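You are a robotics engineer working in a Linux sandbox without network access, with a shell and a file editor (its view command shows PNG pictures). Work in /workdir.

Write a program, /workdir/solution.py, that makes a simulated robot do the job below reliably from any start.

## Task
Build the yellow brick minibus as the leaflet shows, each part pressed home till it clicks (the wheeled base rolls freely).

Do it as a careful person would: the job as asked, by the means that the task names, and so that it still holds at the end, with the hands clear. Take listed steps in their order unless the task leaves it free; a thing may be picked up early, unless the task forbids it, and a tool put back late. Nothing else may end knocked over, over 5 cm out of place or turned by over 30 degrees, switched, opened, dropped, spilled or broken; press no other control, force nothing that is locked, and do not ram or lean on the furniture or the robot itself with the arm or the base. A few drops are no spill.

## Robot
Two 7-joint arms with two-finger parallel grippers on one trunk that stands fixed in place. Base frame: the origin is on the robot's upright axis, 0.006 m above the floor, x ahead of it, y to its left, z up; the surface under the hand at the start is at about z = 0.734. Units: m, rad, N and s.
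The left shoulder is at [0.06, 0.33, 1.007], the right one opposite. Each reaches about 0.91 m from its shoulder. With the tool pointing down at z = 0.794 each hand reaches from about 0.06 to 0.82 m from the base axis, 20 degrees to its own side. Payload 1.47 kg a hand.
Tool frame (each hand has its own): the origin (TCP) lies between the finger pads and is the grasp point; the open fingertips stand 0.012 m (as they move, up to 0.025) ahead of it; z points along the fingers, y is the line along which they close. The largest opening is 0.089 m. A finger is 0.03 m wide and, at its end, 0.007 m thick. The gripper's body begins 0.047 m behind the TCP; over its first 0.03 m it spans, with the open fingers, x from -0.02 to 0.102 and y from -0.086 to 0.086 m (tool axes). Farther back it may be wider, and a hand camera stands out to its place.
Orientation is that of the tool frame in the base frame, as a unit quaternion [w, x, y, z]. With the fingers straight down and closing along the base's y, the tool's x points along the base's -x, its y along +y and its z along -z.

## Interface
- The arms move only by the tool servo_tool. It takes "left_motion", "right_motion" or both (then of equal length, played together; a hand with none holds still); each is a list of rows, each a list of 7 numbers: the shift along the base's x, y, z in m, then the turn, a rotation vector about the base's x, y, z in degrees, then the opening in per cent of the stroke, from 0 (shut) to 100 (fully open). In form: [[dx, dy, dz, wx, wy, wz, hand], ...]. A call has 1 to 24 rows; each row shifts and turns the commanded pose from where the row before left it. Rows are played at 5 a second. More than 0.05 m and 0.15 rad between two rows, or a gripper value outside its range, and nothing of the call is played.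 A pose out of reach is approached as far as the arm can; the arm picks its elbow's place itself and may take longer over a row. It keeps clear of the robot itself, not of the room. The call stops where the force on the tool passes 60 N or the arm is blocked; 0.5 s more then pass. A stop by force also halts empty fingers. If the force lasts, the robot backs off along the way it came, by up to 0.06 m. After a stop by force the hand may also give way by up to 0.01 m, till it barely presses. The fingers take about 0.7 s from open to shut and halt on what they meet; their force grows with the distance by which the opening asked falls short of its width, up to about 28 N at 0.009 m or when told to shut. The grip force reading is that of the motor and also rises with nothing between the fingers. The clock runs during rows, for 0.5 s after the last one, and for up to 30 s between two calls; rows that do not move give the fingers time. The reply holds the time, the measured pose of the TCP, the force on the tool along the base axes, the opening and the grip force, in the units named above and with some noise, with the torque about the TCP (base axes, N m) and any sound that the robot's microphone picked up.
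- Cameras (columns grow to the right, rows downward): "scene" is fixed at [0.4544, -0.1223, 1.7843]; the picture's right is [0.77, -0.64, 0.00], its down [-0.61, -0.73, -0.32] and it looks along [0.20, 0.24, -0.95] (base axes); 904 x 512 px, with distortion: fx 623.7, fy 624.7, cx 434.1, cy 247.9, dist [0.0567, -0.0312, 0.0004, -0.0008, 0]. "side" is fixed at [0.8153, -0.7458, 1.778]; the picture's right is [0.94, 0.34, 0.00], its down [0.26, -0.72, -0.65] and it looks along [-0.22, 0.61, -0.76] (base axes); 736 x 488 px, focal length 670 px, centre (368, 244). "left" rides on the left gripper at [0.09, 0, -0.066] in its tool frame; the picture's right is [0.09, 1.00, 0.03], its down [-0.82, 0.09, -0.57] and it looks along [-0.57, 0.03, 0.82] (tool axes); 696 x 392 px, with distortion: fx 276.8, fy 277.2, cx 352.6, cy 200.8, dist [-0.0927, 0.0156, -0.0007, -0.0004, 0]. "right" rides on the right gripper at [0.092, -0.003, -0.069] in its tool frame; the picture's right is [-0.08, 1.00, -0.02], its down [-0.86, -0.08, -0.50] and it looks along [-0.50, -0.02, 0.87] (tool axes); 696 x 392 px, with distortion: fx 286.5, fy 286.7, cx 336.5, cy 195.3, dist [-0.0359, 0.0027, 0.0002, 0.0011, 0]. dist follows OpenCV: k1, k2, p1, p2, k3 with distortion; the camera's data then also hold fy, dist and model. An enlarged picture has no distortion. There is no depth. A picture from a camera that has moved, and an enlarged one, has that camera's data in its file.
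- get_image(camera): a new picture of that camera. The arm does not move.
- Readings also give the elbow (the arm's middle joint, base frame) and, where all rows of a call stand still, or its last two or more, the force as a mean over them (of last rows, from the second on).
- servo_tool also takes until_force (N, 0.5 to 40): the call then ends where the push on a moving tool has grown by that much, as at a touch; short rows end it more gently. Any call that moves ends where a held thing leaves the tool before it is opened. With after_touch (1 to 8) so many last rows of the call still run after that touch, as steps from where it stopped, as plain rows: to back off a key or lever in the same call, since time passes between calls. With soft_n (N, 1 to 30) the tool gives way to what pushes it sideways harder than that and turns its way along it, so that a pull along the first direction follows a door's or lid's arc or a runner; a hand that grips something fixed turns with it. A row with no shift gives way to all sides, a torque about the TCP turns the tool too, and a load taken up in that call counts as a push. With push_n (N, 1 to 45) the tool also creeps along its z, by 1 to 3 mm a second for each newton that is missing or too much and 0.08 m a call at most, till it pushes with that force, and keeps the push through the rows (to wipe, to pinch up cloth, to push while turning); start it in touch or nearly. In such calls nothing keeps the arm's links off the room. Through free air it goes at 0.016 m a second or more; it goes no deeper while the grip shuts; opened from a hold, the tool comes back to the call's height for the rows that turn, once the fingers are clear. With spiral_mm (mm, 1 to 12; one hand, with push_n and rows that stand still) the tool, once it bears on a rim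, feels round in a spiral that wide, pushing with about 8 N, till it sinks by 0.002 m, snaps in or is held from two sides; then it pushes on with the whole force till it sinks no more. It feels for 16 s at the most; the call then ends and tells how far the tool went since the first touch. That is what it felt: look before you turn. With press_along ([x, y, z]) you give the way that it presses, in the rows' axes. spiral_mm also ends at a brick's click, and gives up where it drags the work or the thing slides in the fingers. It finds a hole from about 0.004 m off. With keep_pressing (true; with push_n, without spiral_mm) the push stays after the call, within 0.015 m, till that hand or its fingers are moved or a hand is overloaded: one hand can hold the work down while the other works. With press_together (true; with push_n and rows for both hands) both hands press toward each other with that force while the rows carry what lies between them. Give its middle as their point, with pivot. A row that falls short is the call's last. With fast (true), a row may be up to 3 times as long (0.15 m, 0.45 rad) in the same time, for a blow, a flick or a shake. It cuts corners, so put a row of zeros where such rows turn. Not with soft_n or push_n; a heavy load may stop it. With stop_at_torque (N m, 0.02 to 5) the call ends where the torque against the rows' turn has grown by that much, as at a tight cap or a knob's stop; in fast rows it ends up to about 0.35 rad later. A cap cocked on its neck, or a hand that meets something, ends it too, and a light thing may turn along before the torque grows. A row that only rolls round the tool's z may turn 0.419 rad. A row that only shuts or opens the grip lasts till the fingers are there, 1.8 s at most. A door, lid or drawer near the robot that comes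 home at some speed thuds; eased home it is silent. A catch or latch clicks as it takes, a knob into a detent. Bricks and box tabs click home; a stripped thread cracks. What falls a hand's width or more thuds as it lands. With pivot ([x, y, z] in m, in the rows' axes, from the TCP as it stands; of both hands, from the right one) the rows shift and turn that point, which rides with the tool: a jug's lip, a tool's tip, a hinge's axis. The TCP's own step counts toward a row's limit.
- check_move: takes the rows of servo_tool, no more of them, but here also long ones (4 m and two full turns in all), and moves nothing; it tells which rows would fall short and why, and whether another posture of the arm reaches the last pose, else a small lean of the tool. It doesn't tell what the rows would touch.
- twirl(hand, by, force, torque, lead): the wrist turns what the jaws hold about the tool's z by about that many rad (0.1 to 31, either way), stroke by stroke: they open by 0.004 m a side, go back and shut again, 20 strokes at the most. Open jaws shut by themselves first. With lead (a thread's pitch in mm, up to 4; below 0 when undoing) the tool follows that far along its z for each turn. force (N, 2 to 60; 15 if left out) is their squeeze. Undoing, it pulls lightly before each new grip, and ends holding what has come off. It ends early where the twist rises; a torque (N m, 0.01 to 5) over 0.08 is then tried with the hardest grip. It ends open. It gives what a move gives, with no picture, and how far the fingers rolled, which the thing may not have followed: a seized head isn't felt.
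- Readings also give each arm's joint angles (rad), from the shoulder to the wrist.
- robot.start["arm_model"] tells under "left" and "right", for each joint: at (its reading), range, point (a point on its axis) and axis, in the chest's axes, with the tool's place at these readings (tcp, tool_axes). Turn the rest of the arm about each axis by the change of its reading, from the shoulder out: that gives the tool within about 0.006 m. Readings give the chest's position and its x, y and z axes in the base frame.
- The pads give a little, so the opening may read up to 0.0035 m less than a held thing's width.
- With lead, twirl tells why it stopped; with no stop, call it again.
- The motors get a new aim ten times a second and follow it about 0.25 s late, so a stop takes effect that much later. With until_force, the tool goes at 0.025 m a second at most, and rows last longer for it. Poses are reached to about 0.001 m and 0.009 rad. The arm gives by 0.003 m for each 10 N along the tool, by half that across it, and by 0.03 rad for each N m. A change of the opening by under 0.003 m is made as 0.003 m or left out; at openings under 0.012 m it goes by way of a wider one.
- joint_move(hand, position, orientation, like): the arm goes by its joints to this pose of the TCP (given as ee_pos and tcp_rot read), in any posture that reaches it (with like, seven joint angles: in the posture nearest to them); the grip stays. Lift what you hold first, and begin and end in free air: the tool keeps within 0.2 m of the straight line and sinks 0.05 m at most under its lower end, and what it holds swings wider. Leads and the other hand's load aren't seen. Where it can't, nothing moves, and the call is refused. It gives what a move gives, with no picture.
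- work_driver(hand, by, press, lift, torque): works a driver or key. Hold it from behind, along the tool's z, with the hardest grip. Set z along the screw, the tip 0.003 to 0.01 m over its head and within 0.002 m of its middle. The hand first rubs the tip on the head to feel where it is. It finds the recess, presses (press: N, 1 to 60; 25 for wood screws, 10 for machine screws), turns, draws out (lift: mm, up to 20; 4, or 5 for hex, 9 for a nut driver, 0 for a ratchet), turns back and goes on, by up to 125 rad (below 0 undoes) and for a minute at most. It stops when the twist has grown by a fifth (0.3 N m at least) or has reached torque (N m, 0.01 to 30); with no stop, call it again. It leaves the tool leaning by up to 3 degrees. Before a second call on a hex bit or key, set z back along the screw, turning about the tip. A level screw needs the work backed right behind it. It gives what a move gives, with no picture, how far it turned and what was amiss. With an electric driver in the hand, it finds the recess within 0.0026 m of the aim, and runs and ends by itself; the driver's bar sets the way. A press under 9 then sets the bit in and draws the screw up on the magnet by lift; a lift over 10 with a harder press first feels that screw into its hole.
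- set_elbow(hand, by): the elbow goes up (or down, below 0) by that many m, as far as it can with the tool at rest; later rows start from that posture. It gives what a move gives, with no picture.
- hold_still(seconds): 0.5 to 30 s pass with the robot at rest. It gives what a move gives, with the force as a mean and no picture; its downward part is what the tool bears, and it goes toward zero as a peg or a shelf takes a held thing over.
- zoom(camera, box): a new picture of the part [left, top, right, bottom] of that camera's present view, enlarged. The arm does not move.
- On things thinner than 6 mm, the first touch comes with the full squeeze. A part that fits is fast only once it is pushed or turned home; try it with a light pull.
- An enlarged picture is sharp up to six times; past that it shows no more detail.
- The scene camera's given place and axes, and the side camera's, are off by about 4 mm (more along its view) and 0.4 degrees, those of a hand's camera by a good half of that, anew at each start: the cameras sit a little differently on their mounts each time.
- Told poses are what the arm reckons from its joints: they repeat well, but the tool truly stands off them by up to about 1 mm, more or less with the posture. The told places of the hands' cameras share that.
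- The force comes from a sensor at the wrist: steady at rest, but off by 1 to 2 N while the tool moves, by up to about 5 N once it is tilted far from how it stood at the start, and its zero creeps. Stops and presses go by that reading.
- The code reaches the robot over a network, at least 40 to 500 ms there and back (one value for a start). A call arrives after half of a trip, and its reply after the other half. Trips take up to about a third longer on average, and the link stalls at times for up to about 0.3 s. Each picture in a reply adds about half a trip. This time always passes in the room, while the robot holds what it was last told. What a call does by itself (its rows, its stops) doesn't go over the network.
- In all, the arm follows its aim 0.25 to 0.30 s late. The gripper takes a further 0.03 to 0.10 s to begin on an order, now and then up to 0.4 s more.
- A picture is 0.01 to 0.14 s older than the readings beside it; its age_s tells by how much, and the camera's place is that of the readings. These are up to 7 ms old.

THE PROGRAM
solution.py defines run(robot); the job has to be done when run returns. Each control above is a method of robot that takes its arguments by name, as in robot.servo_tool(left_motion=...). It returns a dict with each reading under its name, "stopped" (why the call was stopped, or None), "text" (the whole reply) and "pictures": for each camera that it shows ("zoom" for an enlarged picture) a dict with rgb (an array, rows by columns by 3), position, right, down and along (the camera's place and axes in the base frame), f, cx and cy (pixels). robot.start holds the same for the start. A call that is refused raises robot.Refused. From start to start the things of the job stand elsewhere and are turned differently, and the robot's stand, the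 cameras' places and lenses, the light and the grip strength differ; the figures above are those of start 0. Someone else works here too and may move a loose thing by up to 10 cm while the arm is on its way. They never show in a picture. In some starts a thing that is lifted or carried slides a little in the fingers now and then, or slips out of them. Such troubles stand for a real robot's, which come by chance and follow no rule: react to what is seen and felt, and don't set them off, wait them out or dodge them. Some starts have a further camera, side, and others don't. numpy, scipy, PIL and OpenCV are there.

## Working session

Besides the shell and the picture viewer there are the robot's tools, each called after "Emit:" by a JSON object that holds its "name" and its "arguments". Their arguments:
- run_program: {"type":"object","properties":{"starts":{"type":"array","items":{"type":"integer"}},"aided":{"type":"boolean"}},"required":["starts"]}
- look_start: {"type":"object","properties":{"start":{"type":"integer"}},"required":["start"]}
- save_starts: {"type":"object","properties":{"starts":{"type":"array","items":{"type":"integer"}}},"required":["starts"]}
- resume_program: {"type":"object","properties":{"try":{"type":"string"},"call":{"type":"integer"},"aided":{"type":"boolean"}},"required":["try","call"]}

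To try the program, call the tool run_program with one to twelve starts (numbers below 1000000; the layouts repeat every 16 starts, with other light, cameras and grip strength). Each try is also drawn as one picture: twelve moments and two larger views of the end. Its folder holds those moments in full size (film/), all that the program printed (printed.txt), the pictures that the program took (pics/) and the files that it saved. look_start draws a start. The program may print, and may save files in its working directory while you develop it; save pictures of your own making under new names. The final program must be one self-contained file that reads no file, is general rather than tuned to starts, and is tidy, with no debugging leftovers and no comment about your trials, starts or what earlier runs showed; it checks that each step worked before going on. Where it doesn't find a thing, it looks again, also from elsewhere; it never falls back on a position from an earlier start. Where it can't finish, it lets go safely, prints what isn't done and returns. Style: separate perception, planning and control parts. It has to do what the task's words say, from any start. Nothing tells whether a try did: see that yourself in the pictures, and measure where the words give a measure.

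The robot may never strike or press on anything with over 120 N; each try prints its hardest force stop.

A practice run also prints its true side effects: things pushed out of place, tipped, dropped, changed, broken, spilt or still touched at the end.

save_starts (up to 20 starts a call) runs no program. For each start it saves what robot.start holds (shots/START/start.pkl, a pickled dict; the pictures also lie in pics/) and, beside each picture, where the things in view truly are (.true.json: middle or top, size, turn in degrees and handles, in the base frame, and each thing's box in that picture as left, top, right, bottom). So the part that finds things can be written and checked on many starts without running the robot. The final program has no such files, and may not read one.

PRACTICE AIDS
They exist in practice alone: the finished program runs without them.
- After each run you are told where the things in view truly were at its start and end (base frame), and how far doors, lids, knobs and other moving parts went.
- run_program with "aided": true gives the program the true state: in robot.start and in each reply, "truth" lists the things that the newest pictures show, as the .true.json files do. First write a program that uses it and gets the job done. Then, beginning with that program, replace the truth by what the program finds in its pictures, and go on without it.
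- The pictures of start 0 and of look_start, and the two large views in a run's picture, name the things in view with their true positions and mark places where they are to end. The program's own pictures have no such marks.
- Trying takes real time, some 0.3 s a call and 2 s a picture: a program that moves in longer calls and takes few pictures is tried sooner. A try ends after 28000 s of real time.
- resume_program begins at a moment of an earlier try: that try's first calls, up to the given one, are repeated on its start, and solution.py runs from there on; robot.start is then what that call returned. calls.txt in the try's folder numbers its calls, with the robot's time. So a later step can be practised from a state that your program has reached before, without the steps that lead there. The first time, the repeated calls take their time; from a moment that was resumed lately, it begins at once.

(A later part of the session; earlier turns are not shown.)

View /workdir/pics/m.png

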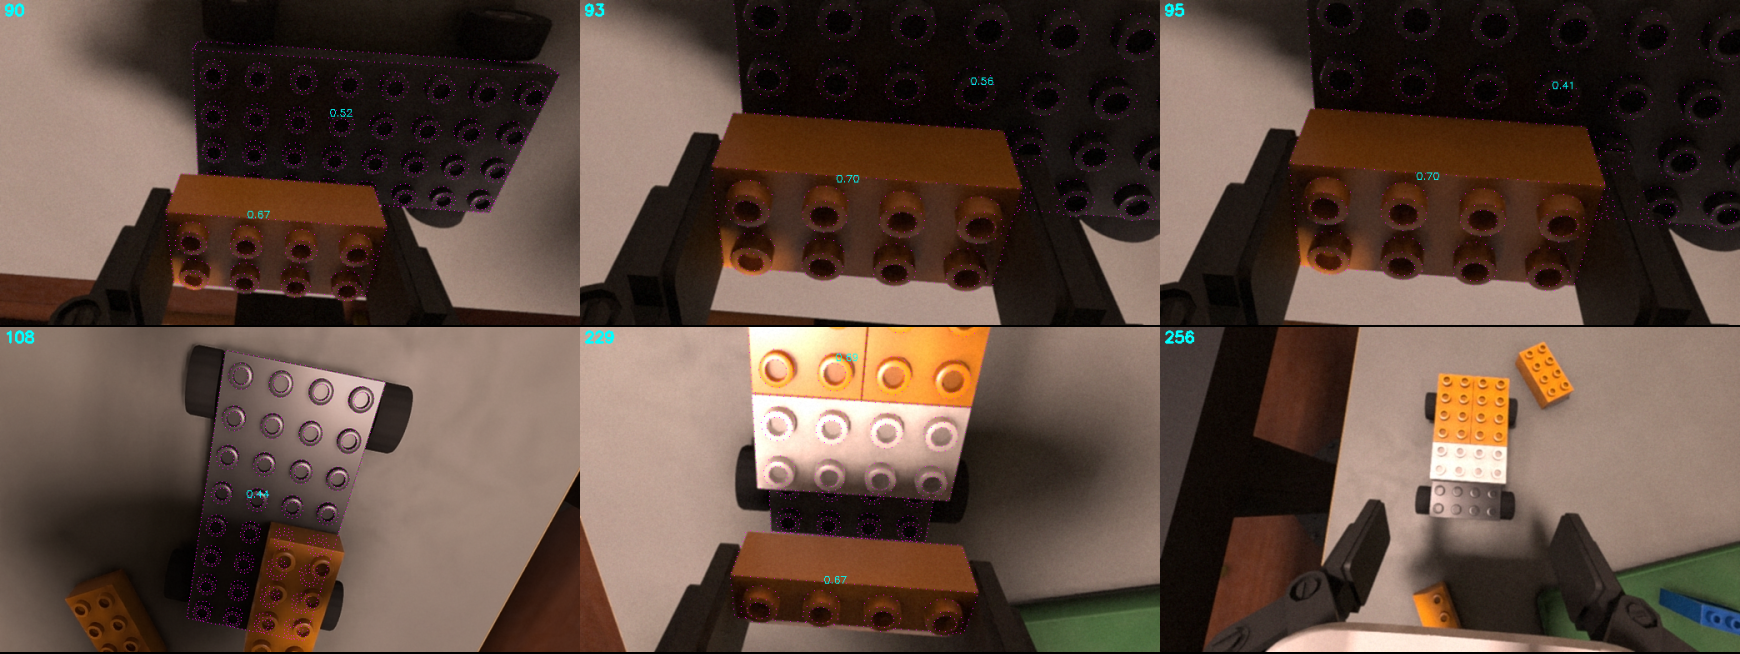

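```bash
cd /workdir && wc -l dev/p*.py && cat dev/p1_model.py dev/p2_see.py
```

```text
  345 dev/p1_model.py
  265 dev/p2_see.py
  174 dev/p3_table.py
  429 dev/p4_plan.py
  195 dev/p5_ctl.py
  239 dev/p6_job.py
  270 dev/p7_job.py
 1917 total
"""Builds the yellow brick minibus of the leaflet on its wheeled base.

The scene camera finds the parts. The base is set down where both arms reach it, and each hand
camera is calibrated on it. Every part is then looked at closely, picked up, lined up with its
studs by the hand camera, pressed home and checked.
"""
import itertools
from dataclasses import dataclass, field
from functools import cached_property, lru_cache, partial

import cv2
import numpy as np
from scipy.optimize import least_squares
from scipy.spatial.transform import Rotation

# ======================================================================================
# Geometry
# ======================================================================================

MM = 0.001
DEG = np.pi / 180
X, Y, Z = np.eye(3)


def turn(vector):
    """The rotation matrix of a rotation vector."""
    return Rotation.from_rotvec(vector).as_matrix()


def turn_vector(matrix):
    return Rotation.from_matrix(matrix[:3, :3]).as_rotvec()


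def pose(position=(0, 0, 0), rotation=np.eye(3)):
    matrix = np.eye(4)
    matrix[:3, :3], matrix[:3, 3] = rotation, position
    return matrix


def from_twist(twist):
    return pose(twist[:3], turn(twist[3:]))


def to_twist(matrix):
    return np.r_[matrix[:3, 3], turn_vector(matrix)]


def inverse(matrix):
    return np.linalg.inv(matrix)


def apply(matrix, points):
    return np.asarray(points) @ matrix[:3, :3].T + matrix[:3, 3]


def raised(matrix, height):
    return pose(height * Z) @ matrix


def length(vectors):
    return np.linalg.norm(vectors, axis=-1)


def unit(vectors):
    return vectors / (length(vectors)[..., None] + 1e-12)


def wrap(angle):
    return (angle + np.pi) % (2 * np.pi) - np.pi


def heading(matrix):
    """The direction of a frame's x axis, seen from above."""
    return np.arctan2(matrix[1, 0], matrix[0, 0])


def difference(before, after):
    """The shift and the turn, in base axes, from one pose to another."""
    return np.r_[after[:3, 3] - before[:3, 3], turn_vector(after[:3, :3] @ before[:3, :3].T)]


def levelled(place, most=6 * DEG):
    """A pose turned so that its most upright axis is plumb, if that takes no more than this angle."""
    column = np.abs(place[2, :3]).argmax()
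    axis = place[:3, column] * np.sign(place[2, column])
    tilt = np.arccos(min(1.0, axis[2]))
    return pose(place[:3, 3], turn(unit(np.cross(axis, Z)) * tilt) @ place[:3, :3]) if tilt <= most else place


def grid(*axes):
    return np.stack(np.meshgrid(*axes, indexing="ij"), -1).reshape(-1, len(axes))


def span(half, step):
    """Values from -half to half, zero among them."""
    count = int(round(half / step))
    return np.arange(-count, count + 1) * step


def around(point, radius, height=0.02):
    return point + grid(span(radius, radius), span(radius, radius), [-height, height])


@dataclass
class Solid:
    """A convex body: the points with normals @ point <= offsets."""
    normals: np.ndarray
    offsets: np.ndarray

    @staticmethod
    def box(low, high):
        return Solid(np.vstack([np.eye(3), -np.eye(3)]), np.r_[high, -np.asarray(low)])

    @staticmethod
    def post(centre, radius, bottom, top, sides=8):
        angles = np.arange(sides) * 2 * np.pi / sides
        walls = np.c_[np.cos(angles), np.sin(angles), 0 * angles]
        return Solid(np.vstack([walls, Z, -Z]), np.r_[walls[:, :2] @ centre + radius, top, -bottom])

    def cut(self, normal, point):
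        return Solid(np.vstack([self.normals, normal]), np.r_[self.offsets, normal @ point])

    def moved(self, matrix):
        normals = self.normals @ matrix[:3, :3].T
        return Solid(normals, self.offsets + normals @ matrix[:3, 3])

    def distance(self, points):
        """How far points are outside at least; below zero inside."""
        return (points @ self.normals.T - self.offsets).max(-1)

    def hides(self, points, rays):
        rate = rays @ self.normals.T
        reach = (self.offsets - 0.1 * MM - points @ self.normals.T) / np.where(rate == 0, 1e-9, rate)
        return np.where(rate >= 0, reach, np.inf).min(1) > np.where(rate < 0, reach, 0).max(1)


# ======================================================================================
# The kit and its leaflet
# ======================================================================================

PITCH = 16 * MM
LEVEL = 19.2 * MM
PLAY = 0.25 * MM
STUD_RADIUS, STUD_BORE, STUD_HEIGHT = 4.6 * MM, 2.95 * MM, 4.15 * MM
SLOPE_LIP = 7 * MM
WINDOW_JAMB, WINDOW_SILL = 4.6 * MM, 6.4 * MM
PLATE, DECK = 10.6 * MM, 32 * MM            # the base plate's thickness; its top over the table
AXLE = 49 * MM                              # from the base's middle
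TRAY_FLOOR, TRAY_RIM, TRAY_WALL = 4 * MM, 16 * MM, 6 * MM


@dataclass(frozen=True)
class Kind:
    """A sort of part. Its frame lies in its middle, x along it and z along its studs."""
    name: str
    colour: str
    form: str
    columns: int
    rows: int
    height: float
    symmetry: int = 2

    @cached_property
    def half(self):
        return np.array([self.columns * PITCH / 2 - PLAY, self.rows * PITCH / 2 - PLAY, self.height / 2])

    @cached_property
    def cells(self):
        return grid(*[(np.arange(n) - (n - 1) / 2) * PITCH for n in (self.columns, self.rows)])

    @cached_property
    def studs(self):
        return self.cells[self.cells[:, 1] < 0] if self.form == "slope" else self.cells

    @cached_property
    def likenesses(self):
        """The turns that leave the part as it is."""
        return [pose(rotation=turn(Z * 2 * np.pi * k / self.symmetry)) for k in range(self.symmetry)]


BASE = Kind("wheeled base", "grey", "plate", 8, 4, PLATE)
YELLOW = Kind("yellow brick", "yellow", "brick", 4, 2, LEVEL)
WHITE = Kind("white brick", "white", "brick", 4, 2, LEVEL)
SLOPE = Kind("yellow slope", "yellow", "slope", 4, 2, LEVEL, symmetry=1)
WIDE_WINDOW = Kind("wide window", "blue", "window", 4, 1, 2 * LEVEL)
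SMALL_WINDOW = Kind("small window", "blue", "window", 2, 1, 2 * LEVEL)
ROUND = Kind("orange round brick", "orange", "round", 2, 2, LEVEL, symmetry=4)


@dataclass(frozen=True)
class Step:
    """A part's place on the base: its middle in columns (from the rear), rows and levels."""
    title: str
    kind: Kind
    column: float
    row: float
    level: int
    angle: float = -90 * DEG

    @cached_property
    def seat(self):
        height = PLATE / 2 + self.level * LEVEL + self.kind.height / 2
        return pose([(self.column - 3.5) * PITCH, (self.row - 1.5) * PITCH, height], turn(Z * self.angle))


LEAFLET = (
    Step("right floor brick", YELLOW, 1.5, 0.5, 0, angle=0),
    Step("left floor brick", YELLOW, 1.5, 2.5, 0, angle=0),
    Step("white floor brick", WHITE, 4.5, 1.5, 0),
    Step("bonnet", SLOPE, 6.5, 1.5, 0),
    Step("rear window", WIDE_WINDOW, 0, 1.5, 1),
    Step("right side window", SMALL_WINDOW, 2.5, 0, 1, angle=0),
    Step("left side window", SMALL_WINDOW, 2.5, 3, 1, angle=0),
    Step("windscreen", WIDE_WINDOW, 5, 1.5, 1),
    Step("rear roof brick", YELLOW, 0.5, 1.5, 3),
    Step("white roof brick", WHITE, 2.5, 1.5, 3),
    Step("front roof brick", YELLOW, 4.5, 1.5, 3),
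    Step("roof light", ROUND, 4.5, 1.5, 4),
)


@dataclass(eq=False)
class Thing:
    """A part where it was seen. Quality is how well its edges showed, evidence how many did."""
    kind: Kind
    pose: np.ndarray
    quality: float = 0.0
    evidence: float = 0.0

    @property
    def position(self):
        return self.pose[:3, 3]

    @property
    def upright(self):
        return self.pose[2, 2] > np.cos(10 * DEG)

    @property
    def points(self):
        return apply(self.pose, shape_of(self.kind).points)


@dataclass
class Shape:
    """Points along a body's edges, with the edge's way and the two faces that meet in it."""
    points: np.ndarray
    tangents: np.ndarray
    faces: np.ndarray
    solids: list

    def moved(self, matrix):
        rotation = matrix[:3, :3].T
        return Shape(apply(matrix, self.points), self.tangents @ rotation, self.faces @ rotation,
                     [solid.moved(matrix) for solid in self.solids])

    def only(self, chosen):
        return Shape(self.points[chosen], self.tangents[chosen], self.faces[chosen], self.solids)

    def thinned(self, count):
        return self.only(np.random.default_rng(0).permutation(len(self.points))[:count])

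    def seen_from(self, eye, screens=()):
        rays = unit(eye - self.points)
        shown = np.flatnonzero(np.einsum("nij,nj->ni", self.faces, rays).max(1) > 0.08)
        for solid in [*screens, *self.solids]:
            shown = shown[~solid.hides(self.points[shown], rays[shown])]
        return self.only(shown)


def straight_edge(start, end, *faces):
    start, end = np.array(start), np.array(end)
    count = max(2, int(length(end - start) / (2 * MM)))
    return [(start + (end - start) * (k + 0.5) / count, unit(end - start), faces) for k in range(count)]


def round_edge(centre, radius, count, cap=None, outward=1):
    spokes = [turn(Z * 2 * np.pi * (k + 0.5) / count) @ X for k in range(count)]
    return [(centre + radius * spoke, np.cross(Z, spoke), (outward * spoke, spoke if cap is None else cap))
            for spoke in spokes]


def prism_edges(half_length, profile):
    """The edges of a body along x whose cross-section has these (y, z) corners, anticlockwise."""
    corners = [np.array([0, y, z]) for y, z in profile]
    sides = list(zip(corners, corners[1:] + corners[:1]))
    normals = [np.cross(unit(end - start), X) for start, end in sides]
    edges = []
    for k, (start, end) in enumerate(sides):
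        edges += straight_edge(start - half_length * X, start + half_length * X, normals[k - 1], normals[k])
        for way in (X, -X):
            edges += straight_edge(start + half_length * way, end + half_length * way, way, normals[k])
    return edges, Solid(np.array([*normals, X, -X]),
                        np.r_[[n @ c for n, c in zip(normals, corners)], half_length, half_length])


@lru_cache(None)
def shape_of(kind):
    """A part's shape; the first of its solids is its body without the studs."""
    a, b, h = kind.half
    if kind.form == "round":
        edges = round_edge(h * Z, a, 48, Z) + round_edge(-h * Z, a, 48, -Z)
        body = Solid.post(np.zeros(2), a - 0.2 * MM, -h, h, 24)
    else:
        front = [(b, SLOPE_LIP - h), (0, h)] if kind.form == "slope" else [(b, h)]
        edges, body = prism_edges(a, [(-b, -h), (b, -h), *front, (-b, h)])
    if kind.form == "window":
        x, z = a - WINDOW_JAMB, h - WINDOW_SILL
        for side, sign in itertools.product((1, -1), repeat=2):
            edges += straight_edge((-x, side * b, sign * z), (x, side * b, sign * z), side * Y, side * Y)
            edges += straight_edge((sign * x, side * b, -z), (sign * x, side * b, z), side * Y, side * Y)
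    solids = [body]
    for stud in kind.studs:
        top = np.r_[stud, h + STUD_HEIGHT]
        edges += round_edge(top, STUD_RADIUS, 14, Z) + round_edge(top, STUD_BORE, 12, Z, outward=-1)
        edges += round_edge(np.r_[stud, h], STUD_RADIUS + 0.1 * MM, 14)
        solids.append(Solid.post(stud, 0.9 * STUD_RADIUS, h, h + STUD_HEIGHT))
    return Shape(*map(np.array, zip(*edges)), solids)


@lru_cache(None)
def bus_shape(steps):
    """The shape of the base with these steps built on it."""
    shapes = [shape_of(step.kind).moved(step.seat) for step in reversed(steps)] + [shape_of(BASE)]
    blocks = [shape.solids[0] for shape in shapes]
    whole = Shape(np.vstack([shape.points for shape in shapes]), np.vstack([shape.tangents for shape in shapes]),
                  np.vstack([shape.faces for shape in shapes]),
                  blocks + [stud for shape in shapes for stud in shape.solids[1:]])
    return whole.only(np.min([block.distance(whole.points + 0.3 * MM * Z) for block in blocks], 0) > -0.2 * MM)


def bodies(steps, bus):
    return [shape_of(step.kind).solids[0].moved(bus @ step.seat) for step in steps]


def resting_turns(kind):
    """The ways in which a part can lie on a level top, upright first."""
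    ways = [0 * X, 90 * X, 180 * X] + {"round": [], "slope": [90 * Y, -90 * Y, -139.5 * X]}.get(kind.form, [90 * Y])
    return [turn(way * DEG) for way in ways]


def underside(kind, rotation):
    """How far a part, turned so, reaches below its middle."""
    return DECK - PLATE / 2 if kind is BASE else -(shape_of(kind).points @ rotation[2, :3]).min()


# ======================================================================================
# Perception
# ======================================================================================

TINTS = {"orange": (-20, 32, 0.45), "yellow": (22, 68, 0.5), "green": (75, 185, 0.24), "blue": (180, 260, 0.42)}
FAINT_MATCH, FAIR_MATCH, CLEAR_MATCH = 0.33, 0.44, 0.55


class Picture:
    """An undistorted picture. Its pose is the told one, put right by the camera's mount error."""

    def __init__(self, data, mount):
        axes = Rotation.from_matrix(np.c_[data["right"], data["down"], data["along"]]).as_matrix()
        self.rgb = np.ascontiguousarray(data["rgb"]).astype(np.float32)
        self.told = pose(data["position"], axes)
        self.pose = self.told @ mount
        self.eye = self.pose[:3, 3]
        self.focal = float(data["f"])
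        self.centre = np.array([data["cx"], data["cy"]]) - 0.5
        self.size = np.array(self.rgb.shape[1::-1])
        self._fields, self._masks = {}, {}

    def local(self, points):
        return (points - self.eye) @ self.pose[:3, :3]

    def project(self, points):
        local = self.local(points)
        return self.centre + self.focal * local[..., :2] / np.maximum(local[..., 2:], 1e-4)

    def margin(self, points):
        """How far inside the picture points lie, in pixels."""
        pixels = self.project(points)
        return np.minimum(pixels, self.size - 1 - pixels).min(-1)

    def scale(self, point):
        """Pixels for each metre at this point."""
        return self.focal / max(self.local(point)[2], 0.02)

    def read(self, image, points):
        """An image's values where these points show; zero outside."""
        pixels = np.clip(np.rint(self.project(points)), 0, self.size - 1).astype(int)
        values = image[pixels[..., 1], pixels[..., 0]]
        values[self.margin(points) < 0] = 0
        return values

    def directions(self, points, tangents):
        local, along = self.local(points), tangents @ self.pose[:3, :3]
        return unit(along[..., :2] * local[..., 2:] - local[..., :2] * along[..., 2:])

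    @cached_property
    def smooth(self):
        return cv2.GaussianBlur(self.rgb, (0, 0), 0.7)

    def edge_field(self, shrink):
        """Edge strength (0 to 1) and twice the edge's direction, as complex numbers."""
        if shrink not in self._fields:
            image = cv2.resize(self.rgb, None, fx=shrink, fy=shrink, interpolation=cv2.INTER_AREA)
            gx, gy = (cv2.Scharr(image, -1, *order) / 32 for order in ((1, 0), (0, 1)))
            energy = (gx * gx + gy * gy).sum(2) + (1.5 + 0.025 * length(image)) ** 2
            parts = np.dstack([(gy * gy - gx * gx).sum(2), -2 * (gx * gy).sum(2)]) / energy[..., None]
            parts = cv2.GaussianBlur(parts, (0, 0), 0.7)
            self._fields[shrink] = np.pad((parts[..., 0] + 1j * parts[..., 1])[1:-1, 1:-1], 1)
        return self._fields[shrink]

    def mask(self, colour):
        if colour not in self._masks:
            self._masks[colour] = colour_mask(self.rgb, colour)
        return self._masks[colour]


def colour_mask(rgb, colour):
    hue, saturation, _ = cv2.split(cv2.cvtColor(cv2.GaussianBlur(rgb, (0, 0), 1.2) + 2, cv2.COLOR_RGB2HSV))
    if colour not in TINTS:
        return saturation < 0.5
    first_hue, last_hue, least_saturation = TINTS[colour]
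    return ((hue - first_hue) % 360 < last_hue - first_hue) & (saturation > least_saturation)


def scan(picture, shape, rotations, centres, density=1.2 / MM):
    """How well a shape's edges show (-1 to 1), for each rotation and each of some close centres."""
    middle = centres.mean(0)
    shrink = min(1.0, 2 ** (np.round(2 * np.log2(density / picture.scale(middle))) / 2))
    edges = picture.edge_field(shrink)
    back = np.swapaxes(rotations, 1, 2)
    points = shape.points @ back
    rays = unit((picture.eye - middle - points) @ rotations)
    facing = np.einsum("kij,rkj->rki", shape.faces, rays).max(2) > 0.08
    ways = picture.directions(middle + points, shape.tangents @ back)
    weights = (facing * (ways[..., 0] - 1j * ways[..., 1]) ** 2).astype(np.complex64)
    lens = shrink * np.array([[picture.focal, 0, 0], [0, picture.focal, 0], [*(picture.centre + 0.5), 1 / shrink]])
    offsets = (points @ picture.pose[:3, :3] @ lens).astype(np.float32)
    origins = (picture.local(centres) @ lens).astype(np.float32)
    scores = []
    batch = max(1, 50000 // (len(centres) * len(shape.points)))
    for some in (slice(first, first + batch) for first in range(0, len(rotations), batch)):
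        u, v, depth = (origins[None, :, None, k] + offsets[some, None, :, k] for k in range(3))
        index = (np.clip(v / depth, 0, edges.shape[0] - 1).astype(np.int32) * edges.shape[1]
                 + np.clip(u / depth, 0, edges.shape[1] - 1).astype(np.int32))
        scores.append((edges.take(index) @ weights[some, :, None])[..., 0].real)
    return np.vstack(scores) / np.maximum(facing.sum(1), 1)[:, None]


def edge_offsets(picture, pixels, normals, spread):
    """How far along its normal an edge lies from each pixel, and how sure that is."""
    stride = max(0.5, spread / 5)
    steps = span(3 * spread + 2, stride)
    lines = pixels[:, None] + steps[None, :, None] * normals[:, None]
    sideways = (normals[:, ::-1] * [1, -1])[:, None]
    profile = np.mean([cv2.remap(picture.smooth, (lines + k * sideways).astype(np.float32), None,
                                 cv2.INTER_LINEAR, borderMode=cv2.BORDER_REPLICATE) for k in (-1.3, 0, 1.3)], 0)
    slope = length(profile[:, 2:] - profile[:, :-2]) / np.sqrt(2 * stride)
    before, here, after = slope[:, :-2], slope[:, 1:-1], slope[:, 2:]
    peak = (here > before) & (here >= after)
    places = steps[2:-2] + peak * stride / 2 * (before - after) / np.minimum(before - 2 * here + after, -1e-6)
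    contrast = (here / (1.5 + 0.025 * length(profile[:, 2:-2]))) ** 2
    weights = peak * contrast / (1 + contrast) * np.exp(-0.5 * (places / spread) ** 2)
    total = weights.sum(1)
    return (weights * places).sum(1) / (total + 1e-9), total / (total + 0.3)


def shown_edges(picture, shape, place, screens=()):
    back = inverse(place)
    shape = shape.only(picture.margin(apply(place, shape.points)) > 3)
    return shape.seen_from(apply(back, picture.eye), [screen.moved(back) for screen in screens])


def fit(picture, shape, guess, doubt, screens=(), reach=1.0 * MM):
    """Draws a shape onto the picture's edges, from a pose that is off by about `reach` at most.

    Doubt is how far the guess may be off, along and about the shape's own axes. Gives the pose,
    how well the edges match there, and how many of them are in view.
    """
    place, scale = guess, picture.scale(guess[:3, 3])
    stiffness = np.diag(1 / np.square(doubt))
    for turn_number, spread in enumerate(np.geomspace(reach, 0.2 * MM, 10)):
        if turn_number % 5 == 0:
            edges = shown_edges(picture, shape, place, screens)
            if len(edges.points) < 25:
                return guess, 0.0, 0
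        points = apply(place, edges.points)
        local = picture.local(points)
        normals = picture.directions(points, edges.tangents @ place[:3, :3].T)[:, ::-1] * [-1, 1]
        offsets, weights = edge_offsets(picture, picture.project(points), normals, max(0.8, spread * scale))
        pull = np.c_[normals, -(normals * local[:, :2]).sum(1) / local[:, 2]] * picture.focal / local[:, 2:]
        pull = pull @ picture.pose[:3, :3].T @ place[:3, :3]
        jacobian = np.c_[pull, np.cross(edges.points, pull)]
        weighted = jacobian.T * weights / 4
        strain = stiffness @ to_twist(inverse(guess) @ place)
        place = place @ from_twist(np.linalg.solve(weighted @ jacobian + stiffness, weighted @ offsets - strain))
    quality = scan(picture, edges, place[None, :3, :3], place[None, :3, 3], density=2.5 / MM)[0, 0]
    return place, float(quality), len(edges.points)


def fit_firmly(picture, shape, guess, doubt, screens=(), hop=PITCH):
    """Fits till the pose settles, and makes sure that it is not a whole stud off."""
    best = fit(picture, shape, guess, doubt, screens, 1.3 * MM)
    for _ in range(3):
        place, quality, _ = best
        if quality < 0.7 * FAINT_MATCH:
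            break
        hops = apply(place, hop * np.array([0 * X, X, -X, Y, -Y]))
        edges = shown_edges(picture, shape, place, screens)
        scores = np.array([scan(picture, edges, place[None, :3, :3], centre[None])[0, 0] for centre in hops])
        settled = length(place[:3, 3] - guess[:3, 3]) < 1.5 * MM
        scores[0] *= 0.9 if settled else 1.0
        if settled and (hop == 0 or scores.argmax() == 0):
            break
        guess = pose(hops[scores.argmax()], place[:3, :3])
        other = fit(picture, shape, guess, doubt, screens)
        if other[1] <= quality:
            break
        best = other
    return best


def colour_match(picture, kind, place, screens=()):
    """Whether a part shows in its colour (0 to 1); glare may wash out most of a tint."""
    edges = shape_of(kind).points
    points = apply(place, 0.8 * edges[np.abs(edges[:, 2]) <= kind.half[2] + 1e-6])
    shown = picture.margin(points) > 0
    for screen in screens:
        shown &= ~screen.hides(points, unit(picture.eye - points))
    share = picture.read(picture.mask(kind.colour), points[shown]).mean() if shown.any() else 0.0
    return float(np.interp(share, (0.05, 0.3) if kind.colour in TINTS else (0.5, 0.8), (0, 1)))


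def overlap(first, second):
    """Whether two sightings claim the same room."""
    if length(first.position - second.position) > length(first.kind.half) + length(second.kind.half):
        return False
    for one, other in ((first, second), (second, first)):
        points = apply(one.pose, grid(*[np.linspace(-1, 1, 4)] * 3) * (one.kind.half - 5 * MM))
        points[:, 2] = other.position[2]
        if shape_of(other.kind).solids[0].moved(other.pose).distance(points).min() < 0:
            return True
    return False


def likely_middles(picture, kind, scale):
    """Where in a picture the middle of such a part may lie."""
    window = (int(PITCH * scale) | 1,) * 2
    filled = cv2.morphologyEx(picture.mask(kind.colour).astype(np.float32), cv2.MORPH_CLOSE, np.ones(window))
    likely = cv2.blur(filled, window) > 0.4
    if kind.colour not in TINTS:
        light = picture.rgb.min(2)
        near, far = (cv2.blur(light, (int(size * scale) | 1,) * 2) for size in (0.02, 0.12))
        busy = cv2.blur(np.abs(picture.edge_field(1.0)), (int(0.032 * scale) | 1,) * 2)
        likely &= (busy > 0.1) & (near > 1.08 * far)
    return likely


def sweep(picture, shape, rotations, centres):
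    """The likeliest poses of a shape among many centres, patch by patch, each with its score."""
    hints = []
    patches = np.unique(centres[:, :2] // (24 * MM), axis=0, return_inverse=True)[1].ravel()
    for patch in np.unique(patches):
        close = centres[patches == patch]
        scores = scan(picture, shape, rotations, close)
        for _ in range(2):
            r, c = np.unravel_index(scores.argmax(), scores.shape)
            hints.append((pose(close[c], rotations[r]), float(scores[r, c])))
            scores[:, length(close - close[c]) < 10 * MM] = -1
    return hints


def share_out(pictures, low, high, floor_at):
    """Spots on the floor between two corners, grouped by the picture that shows them best."""
    places = grid(*[np.arange(a, b, 2 * MM) for a, b in zip(low, high)])
    spots = np.c_[places, floor_at(places)]
    choices = np.argmax([picture.margin(spots + LEVEL * Z) for picture in pictures], 0)
    return [(picture, spots[choices == k]) for k, picture in enumerate(pictures) if (choices == k).any()]


def detect(pictures, kinds, low, high, floor_at, screens=(), known=(), toppled=False):
    """Finds parts of these kinds between two corners on the table, the best seen first."""
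    hints = []
    for kind, (picture, spots) in itertools.product(kinds, share_out(pictures, low, high, floor_at)):
        likely = likely_middles(picture, kind, picture.scale(spots.mean(0)))
        sample = shape_of(kind).thinned(220)
        for way, resting in enumerate(resting_turns(kind)[:None if toppled else 1]):
            angles = np.arange(0, 2 * np.pi / (1 if way else kind.symmetry), 2.8 * MM / length(kind.half))
            centres = spots + Z * underside(kind, resting)
            hints += [(Thing(kind, *hint), picture) for hint in
                      sweep(picture, sample, turn(np.outer(angles, Z)) @ resting, centres[picture.read(likely, centres)])]
    sightings, tried = [], []
    for hint, picture in sorted(hints, key=lambda pair: -pair[0].quality):
        if hint.quality < FAINT_MATCH / 2:
            break
        rivals = [other for other in tried if other.kind is hint.kind and overlap(hint, other)]
        if len(rivals) > 3 or rivals and hint.quality < 0.7 * rivals[0].quality:
            continue
        tried.append(hint)
        upward = np.abs(hint.pose[2, :3])
        doubt = np.r_[10 * MM - 7 * MM * upward, 0.5 * DEG + 5 * DEG * upward]
        place, quality, count = fit_firmly(picture, shape_of(hint.kind), hint.pose, doubt, screens)
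        quality *= colour_match(picture, hint.kind, place, screens)
        if quality > FAIR_MATCH:
            sightings.append(Thing(hint.kind, levelled(place), quality, quality ** 2 * np.sqrt(count)))
    found = []
    for thing in sorted(sightings, key=lambda thing: -thing.evidence):
        if not any(overlap(thing, other) for other in [*known, *found]):
            found.append(thing)
    return found
```

```bash
cd /workdir && cat dev/p3_table.py
```

```text
@dataclass
class Tray:
    pose: np.ndarray
    half: np.ndarray

    def outside(self, places):
        """How far places (x, y) lie outside the tray; below zero within it."""
        local = (np.asarray(places)[..., :2] - self.pose[:2, 3]) @ self.pose[:2, :2]
        return (np.abs(local) - self.half).max(-1)

    def solids(self, table):
        block = Solid.box([*-self.half, table - 0.1], [*self.half, table + TRAY_RIM])
        walls = [block.cut(-way, way * np.r_[self.half - TRAY_WALL, 0]) for way in (X, -X, Y, -Y)]
        return [solid.moved(self.pose) for solid in walls]


class TableMap:
    """A picture laid flat on a level plane, with the table's own colour made grey."""
    CELL = 2 * MM
    LOW, HIGH = np.array([0.2, -0.8]), np.array([1.15, 0.8])

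    def __init__(self, picture, height):
        axes = [np.arange(a, b, self.CELL) for a, b in zip(self.LOW, self.HIGH)]
        points = grid(*axes, [height]).reshape(len(axes[0]), len(axes[1]), 3)
        rgb = cv2.remap(picture.smooth, picture.project(points).astype(np.float32), None, cv2.INTER_LINEAR) + 4
        self.height, self.places = height, points[..., :2]
        self.shown = (picture.margin(points) > 3) & (rgb.max(2) > 5)
        tints = (rgb / rgb.mean(2, keepdims=True))[self.shown]
        usual = np.median(tints, 0)
        for radius in (0.15, 0.1, 0.06):
            usual = np.median(np.vstack([tints[length(tints - usual) < radius], usual]), 0)
        self.rgb = rgb / usual

    def patches(self, mask, least_area):
        """The outlines of a mask's patches in the base frame, the largest first."""
        outlines = cv2.findContours(mask, cv2.RETR_EXTERNAL, cv2.CHAIN_APPROX_NONE)[0]
        large = [outline for outline in outlines if cv2.contourArea(outline) * self.CELL ** 2 > least_area]
        return [(self.LOW + outline[:, 0, ::-1] * self.CELL).astype(np.float32)
                for outline in sorted(large, key=cv2.contourArea, reverse=True)]

    def trays(self):
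        green = (self.rgb[..., 1] > 1.13 * self.rgb[..., ::2].max(2)).astype(np.uint8)
        boxes = map(cv2.minAreaRect, self.patches(cv2.morphologyEx(green, cv2.MORPH_OPEN, np.ones((3, 3))), 0.02))
        return [Tray(pose([*middle, 0], turn(Z * angle * DEG)), np.array(size) / 2)
                for middle, size, angle in boxes if 0.15 < min(size) and max(size) < 0.45]

    def clutter(self, base):
        """Edges of some length, but for those of the base."""
        shade = cv2.GaussianBlur(np.log(self.rgb + 20), (0, 0), 1.0)
        edges = cv2.Canny(np.clip(90 * (shade - 3), 0, 255).astype(np.uint8), 22, 50, L2gradient=True)
        edges[length(self.places - base[:2]) < 0.115] = 0
        _, labels, sizes, _ = cv2.connectedComponentsWithStats(edges)
        return ((sizes[labels, cv2.CC_STAT_AREA] > 15) & (edges > 0)).astype(np.uint8)

    def beside(self, trays):
        return np.min([tray.outside(self.places) for tray in trays] + [np.ones(self.shown.shape)], 0)

    def bare_places(self, trays, base):
        """Places on the bare table round the base, and how much room each of them has."""
        free = self.shown & (self.clutter(base) == 0) & (self.beside(trays) > 0)
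        room = cv2.distanceTransform(free.astype(np.uint8), cv2.DIST_L2, 5) * self.CELL
        labels = cv2.connectedComponents((room > 0.04).astype(np.uint8))[1]
        bare = ((labels == labels.flat[length(self.places - base[:2]).argmin()]) & (labels > 0))[::4, ::4]
        return self.places[::4, ::4][bare], room[::4, ::4][bare]

    def leaflet(self, trays, base):
        """The printed card that leans back behind the base, as solids."""
        behind = (self.places[..., 0] > base[0] + 0.05) & (np.abs(self.places[..., 1] - base[1]) < 0.4)
        printed = self.clutter(base) * (behind & (self.beside(trays) > 0.02))
        for operation, size in ((cv2.MORPH_CLOSE, 39), (cv2.MORPH_OPEN, 25)):
            printed = cv2.morphologyEx(printed, operation, np.ones((size, size)))
        solids = []
        for outline in self.patches(printed, 0.015)[:1]:
            foot = cv2.convexHull(outline[outline[:, 0] < outline[:, 0].min() + 0.15])[:, 0]
            sides = unit(np.roll(foot, -1, 0) - foot)[:, ::-1] * [1, -1]
            sides *= np.sign((sides * (foot - foot.mean(0))).sum(1))[:, None]
            normals = unit(np.c_[sides, 0.25 * (sides[:, 0] < -0.8)])
            solids.append(Solid(normals, (normals * np.c_[foot, np.full(len(foot), self.height)]).sum(1) + 0.015))
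        return solids


def track(picture, shape, guess, shifts, turns, doubt, screens=(), hop=0.0):
    """Finds a shape near a guess, among these shifts and turns (base frame) about its middle."""
    edges = shown_edges(picture, shape, guess, screens).thinned(300)
    if len(edges.points) < 25:
        return guess, 0.0
    rotations, centres = turn(turns) @ guess[:3, :3], guess[:3, 3] + shifts
    scores = scan(picture, edges, rotations, centres, density=1.5 / MM)
    r, c = np.unravel_index(scores.argmax(), scores.shape)
    return fit_firmly(picture, shape, pose(centres[c], rotations[r]), doubt, screens, hop)[:2]


def track_bus(picture, steps, guess, screens=(), slack=1.0, depth=0.0):
    """Finds the bus near a guess; it rolls along more readily than it shifts sideways."""
    shifts = grid(span(22 * MM * slack, 1.5 * MM), span(9 * MM * slack, 1.5 * MM), span(depth, 3 * MM))
    turns = np.outer(span(6 * DEG * slack, 1.5 * DEG), Z)
    doubt = [5 * MM] * 3 + [2 * DEG] * 3
    return track(picture, bus_shape(steps), guess, shifts @ guess[:3, :3].T, turns, doubt, screens, PITCH * (slack >= 1))


def find_bus(pictures, steps, low, high, floor_at, screens=()):
    """Finds the partly built bus anywhere between two corners; gives its pose and its match."""
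    sample = bus_shape(steps).seen_from(10 * Z).thinned(250)
    rotations = turn(np.outer(np.arange(0, 360, 2.5) * DEG, Z))
    hints = []
    for picture, spots in share_out(pictures, low, high, floor_at):
        window = (int(0.06 * picture.scale(spots.mean(0))) | 1,) * 2
        busy = cv2.blur(np.abs(picture.edge_field(1.0)), window) > 0.08
        centres = spots + Z * underside(BASE, np.eye(3))
        hints += [(*hint, picture) for hint in sweep(picture, sample, rotations, centres[picture.read(busy, centres)])]
    hints.sort(key=lambda hint: -hint[1])
    return max((track_bus(picture, steps, place, screens) for place, _, picture in hints[:8]),
               key=lambda result: result[1], default=(None, 0.0))


def follow_bus(picture, steps, guess, screens=(), slack=1.0):
    """Finds the bus near where it was, or else a little farther off."""
    near = track_bus(picture, steps, guess, screens, slack)
    far = track_bus(picture, steps, guess, screens, 2.5, 3 * MM) if near[1] < CLEAR_MATCH else near
    return far if far[1] > near[1] + 0.05 else near


def track_held(picture, kind, guess, tool, screens=(), slack=1.0):
    """Finds the part between the fingers, where it can slide along the pads and swing about them."""
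    slide = span(7.5 * MM * slack, 1.5 * MM)
    shifts = grid(slide, [0], slide) @ tool[:3, :3].T
    spins = span(10 * DEG * slack, 5 * DEG) if kind.form == "round" else [0]
    turns = grid([0], span(15 * DEG * slack, 3 * DEG), spins) @ tool[:3, :3].T
    return track(picture, shape_of(kind), guess, shifts, turns, [4 * MM] * 3 + [3 * DEG] * 3, screens)


def follow_held(picture, kind, guess, tool, screens=()):
    """Finds the held part; that it has slid is only believed where this matches clearly better."""
    place, quality = track_held(picture, kind, guess, tool, screens, 0.3)
    for slack in (1.0, 2.0):
        if quality < CLEAR_MATCH + 0.1:
            other = track_held(picture, kind, guess, tool, screens, slack)
            if other[1] > max(quality + 0.08, CLEAR_MATCH - 0.05):
                place, quality = other
    return place, quality


def track_part(picture, thing, screens=(), hop=PITCH):
    """Finds a part within a few millimetres of where it should be, by its edges alone."""
    shifts = grid(span(7.5 * MM, 1.5 * MM), span(7.5 * MM, 1.5 * MM), span(2 * MM, 2 * MM))
    turns = np.outer(span(9 * DEG, 3 * DEG), Z)
    return Thing(thing.kind, *track(picture, shape_of(thing.kind), thing.pose, shifts, turns,
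                                    [3 * MM] * 3 + [2 * DEG] * 3, screens, hop))


def track_seated(picture, step, built, bus, screens=()):
    """Finds a part on its seat or on the studs round it."""
    screens = [*screens, *bodies([other for other in built if other is not step], bus)]
    shifts = np.outer(np.arange(0, 5, 0.7) * MM, Z)
    near = Thing(step.kind, *track(picture, shape_of(step.kind), bus @ step.seat, shifts, np.zeros((1, 3)),
                                   [2 * MM] * 3 + [2 * DEG] * 3, screens))
    far = track_part(picture, Thing(step.kind, raised(bus @ step.seat, STUD_HEIGHT)), screens, hop=0.0)
    return far if far.quality > near.quality + 0.05 else near


def solve_mount(sightings):
    """A hand camera's mount error and the base's pose, from (told camera pose, base in camera) pairs."""
    first = sightings[0][0] @ sightings[0][1]
    noise = np.array([0.3 * MM] * 3 + [0.2 * DEG] * 3)

    def misfit(values):
        mount, base = from_twist(values[:6]), first @ from_twist(values[6:])
        errors = [to_twist(inverse(base) @ told @ mount @ seen) / noise for told, seen in sightings]
        return np.r_[np.ravel(errors), values[:3] / (4 * MM), values[3:6] / (0.4 * DEG), base[:2, 2] / (0.15 * DEG)]

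    result = least_squares(misfit, np.zeros(12), loss="soft_l1", x_scale=1e-3)
    return from_twist(result.x[:6]), first @ from_twist(result.x[6:]), float(np.sqrt(np.mean(result.fun ** 2)))
```

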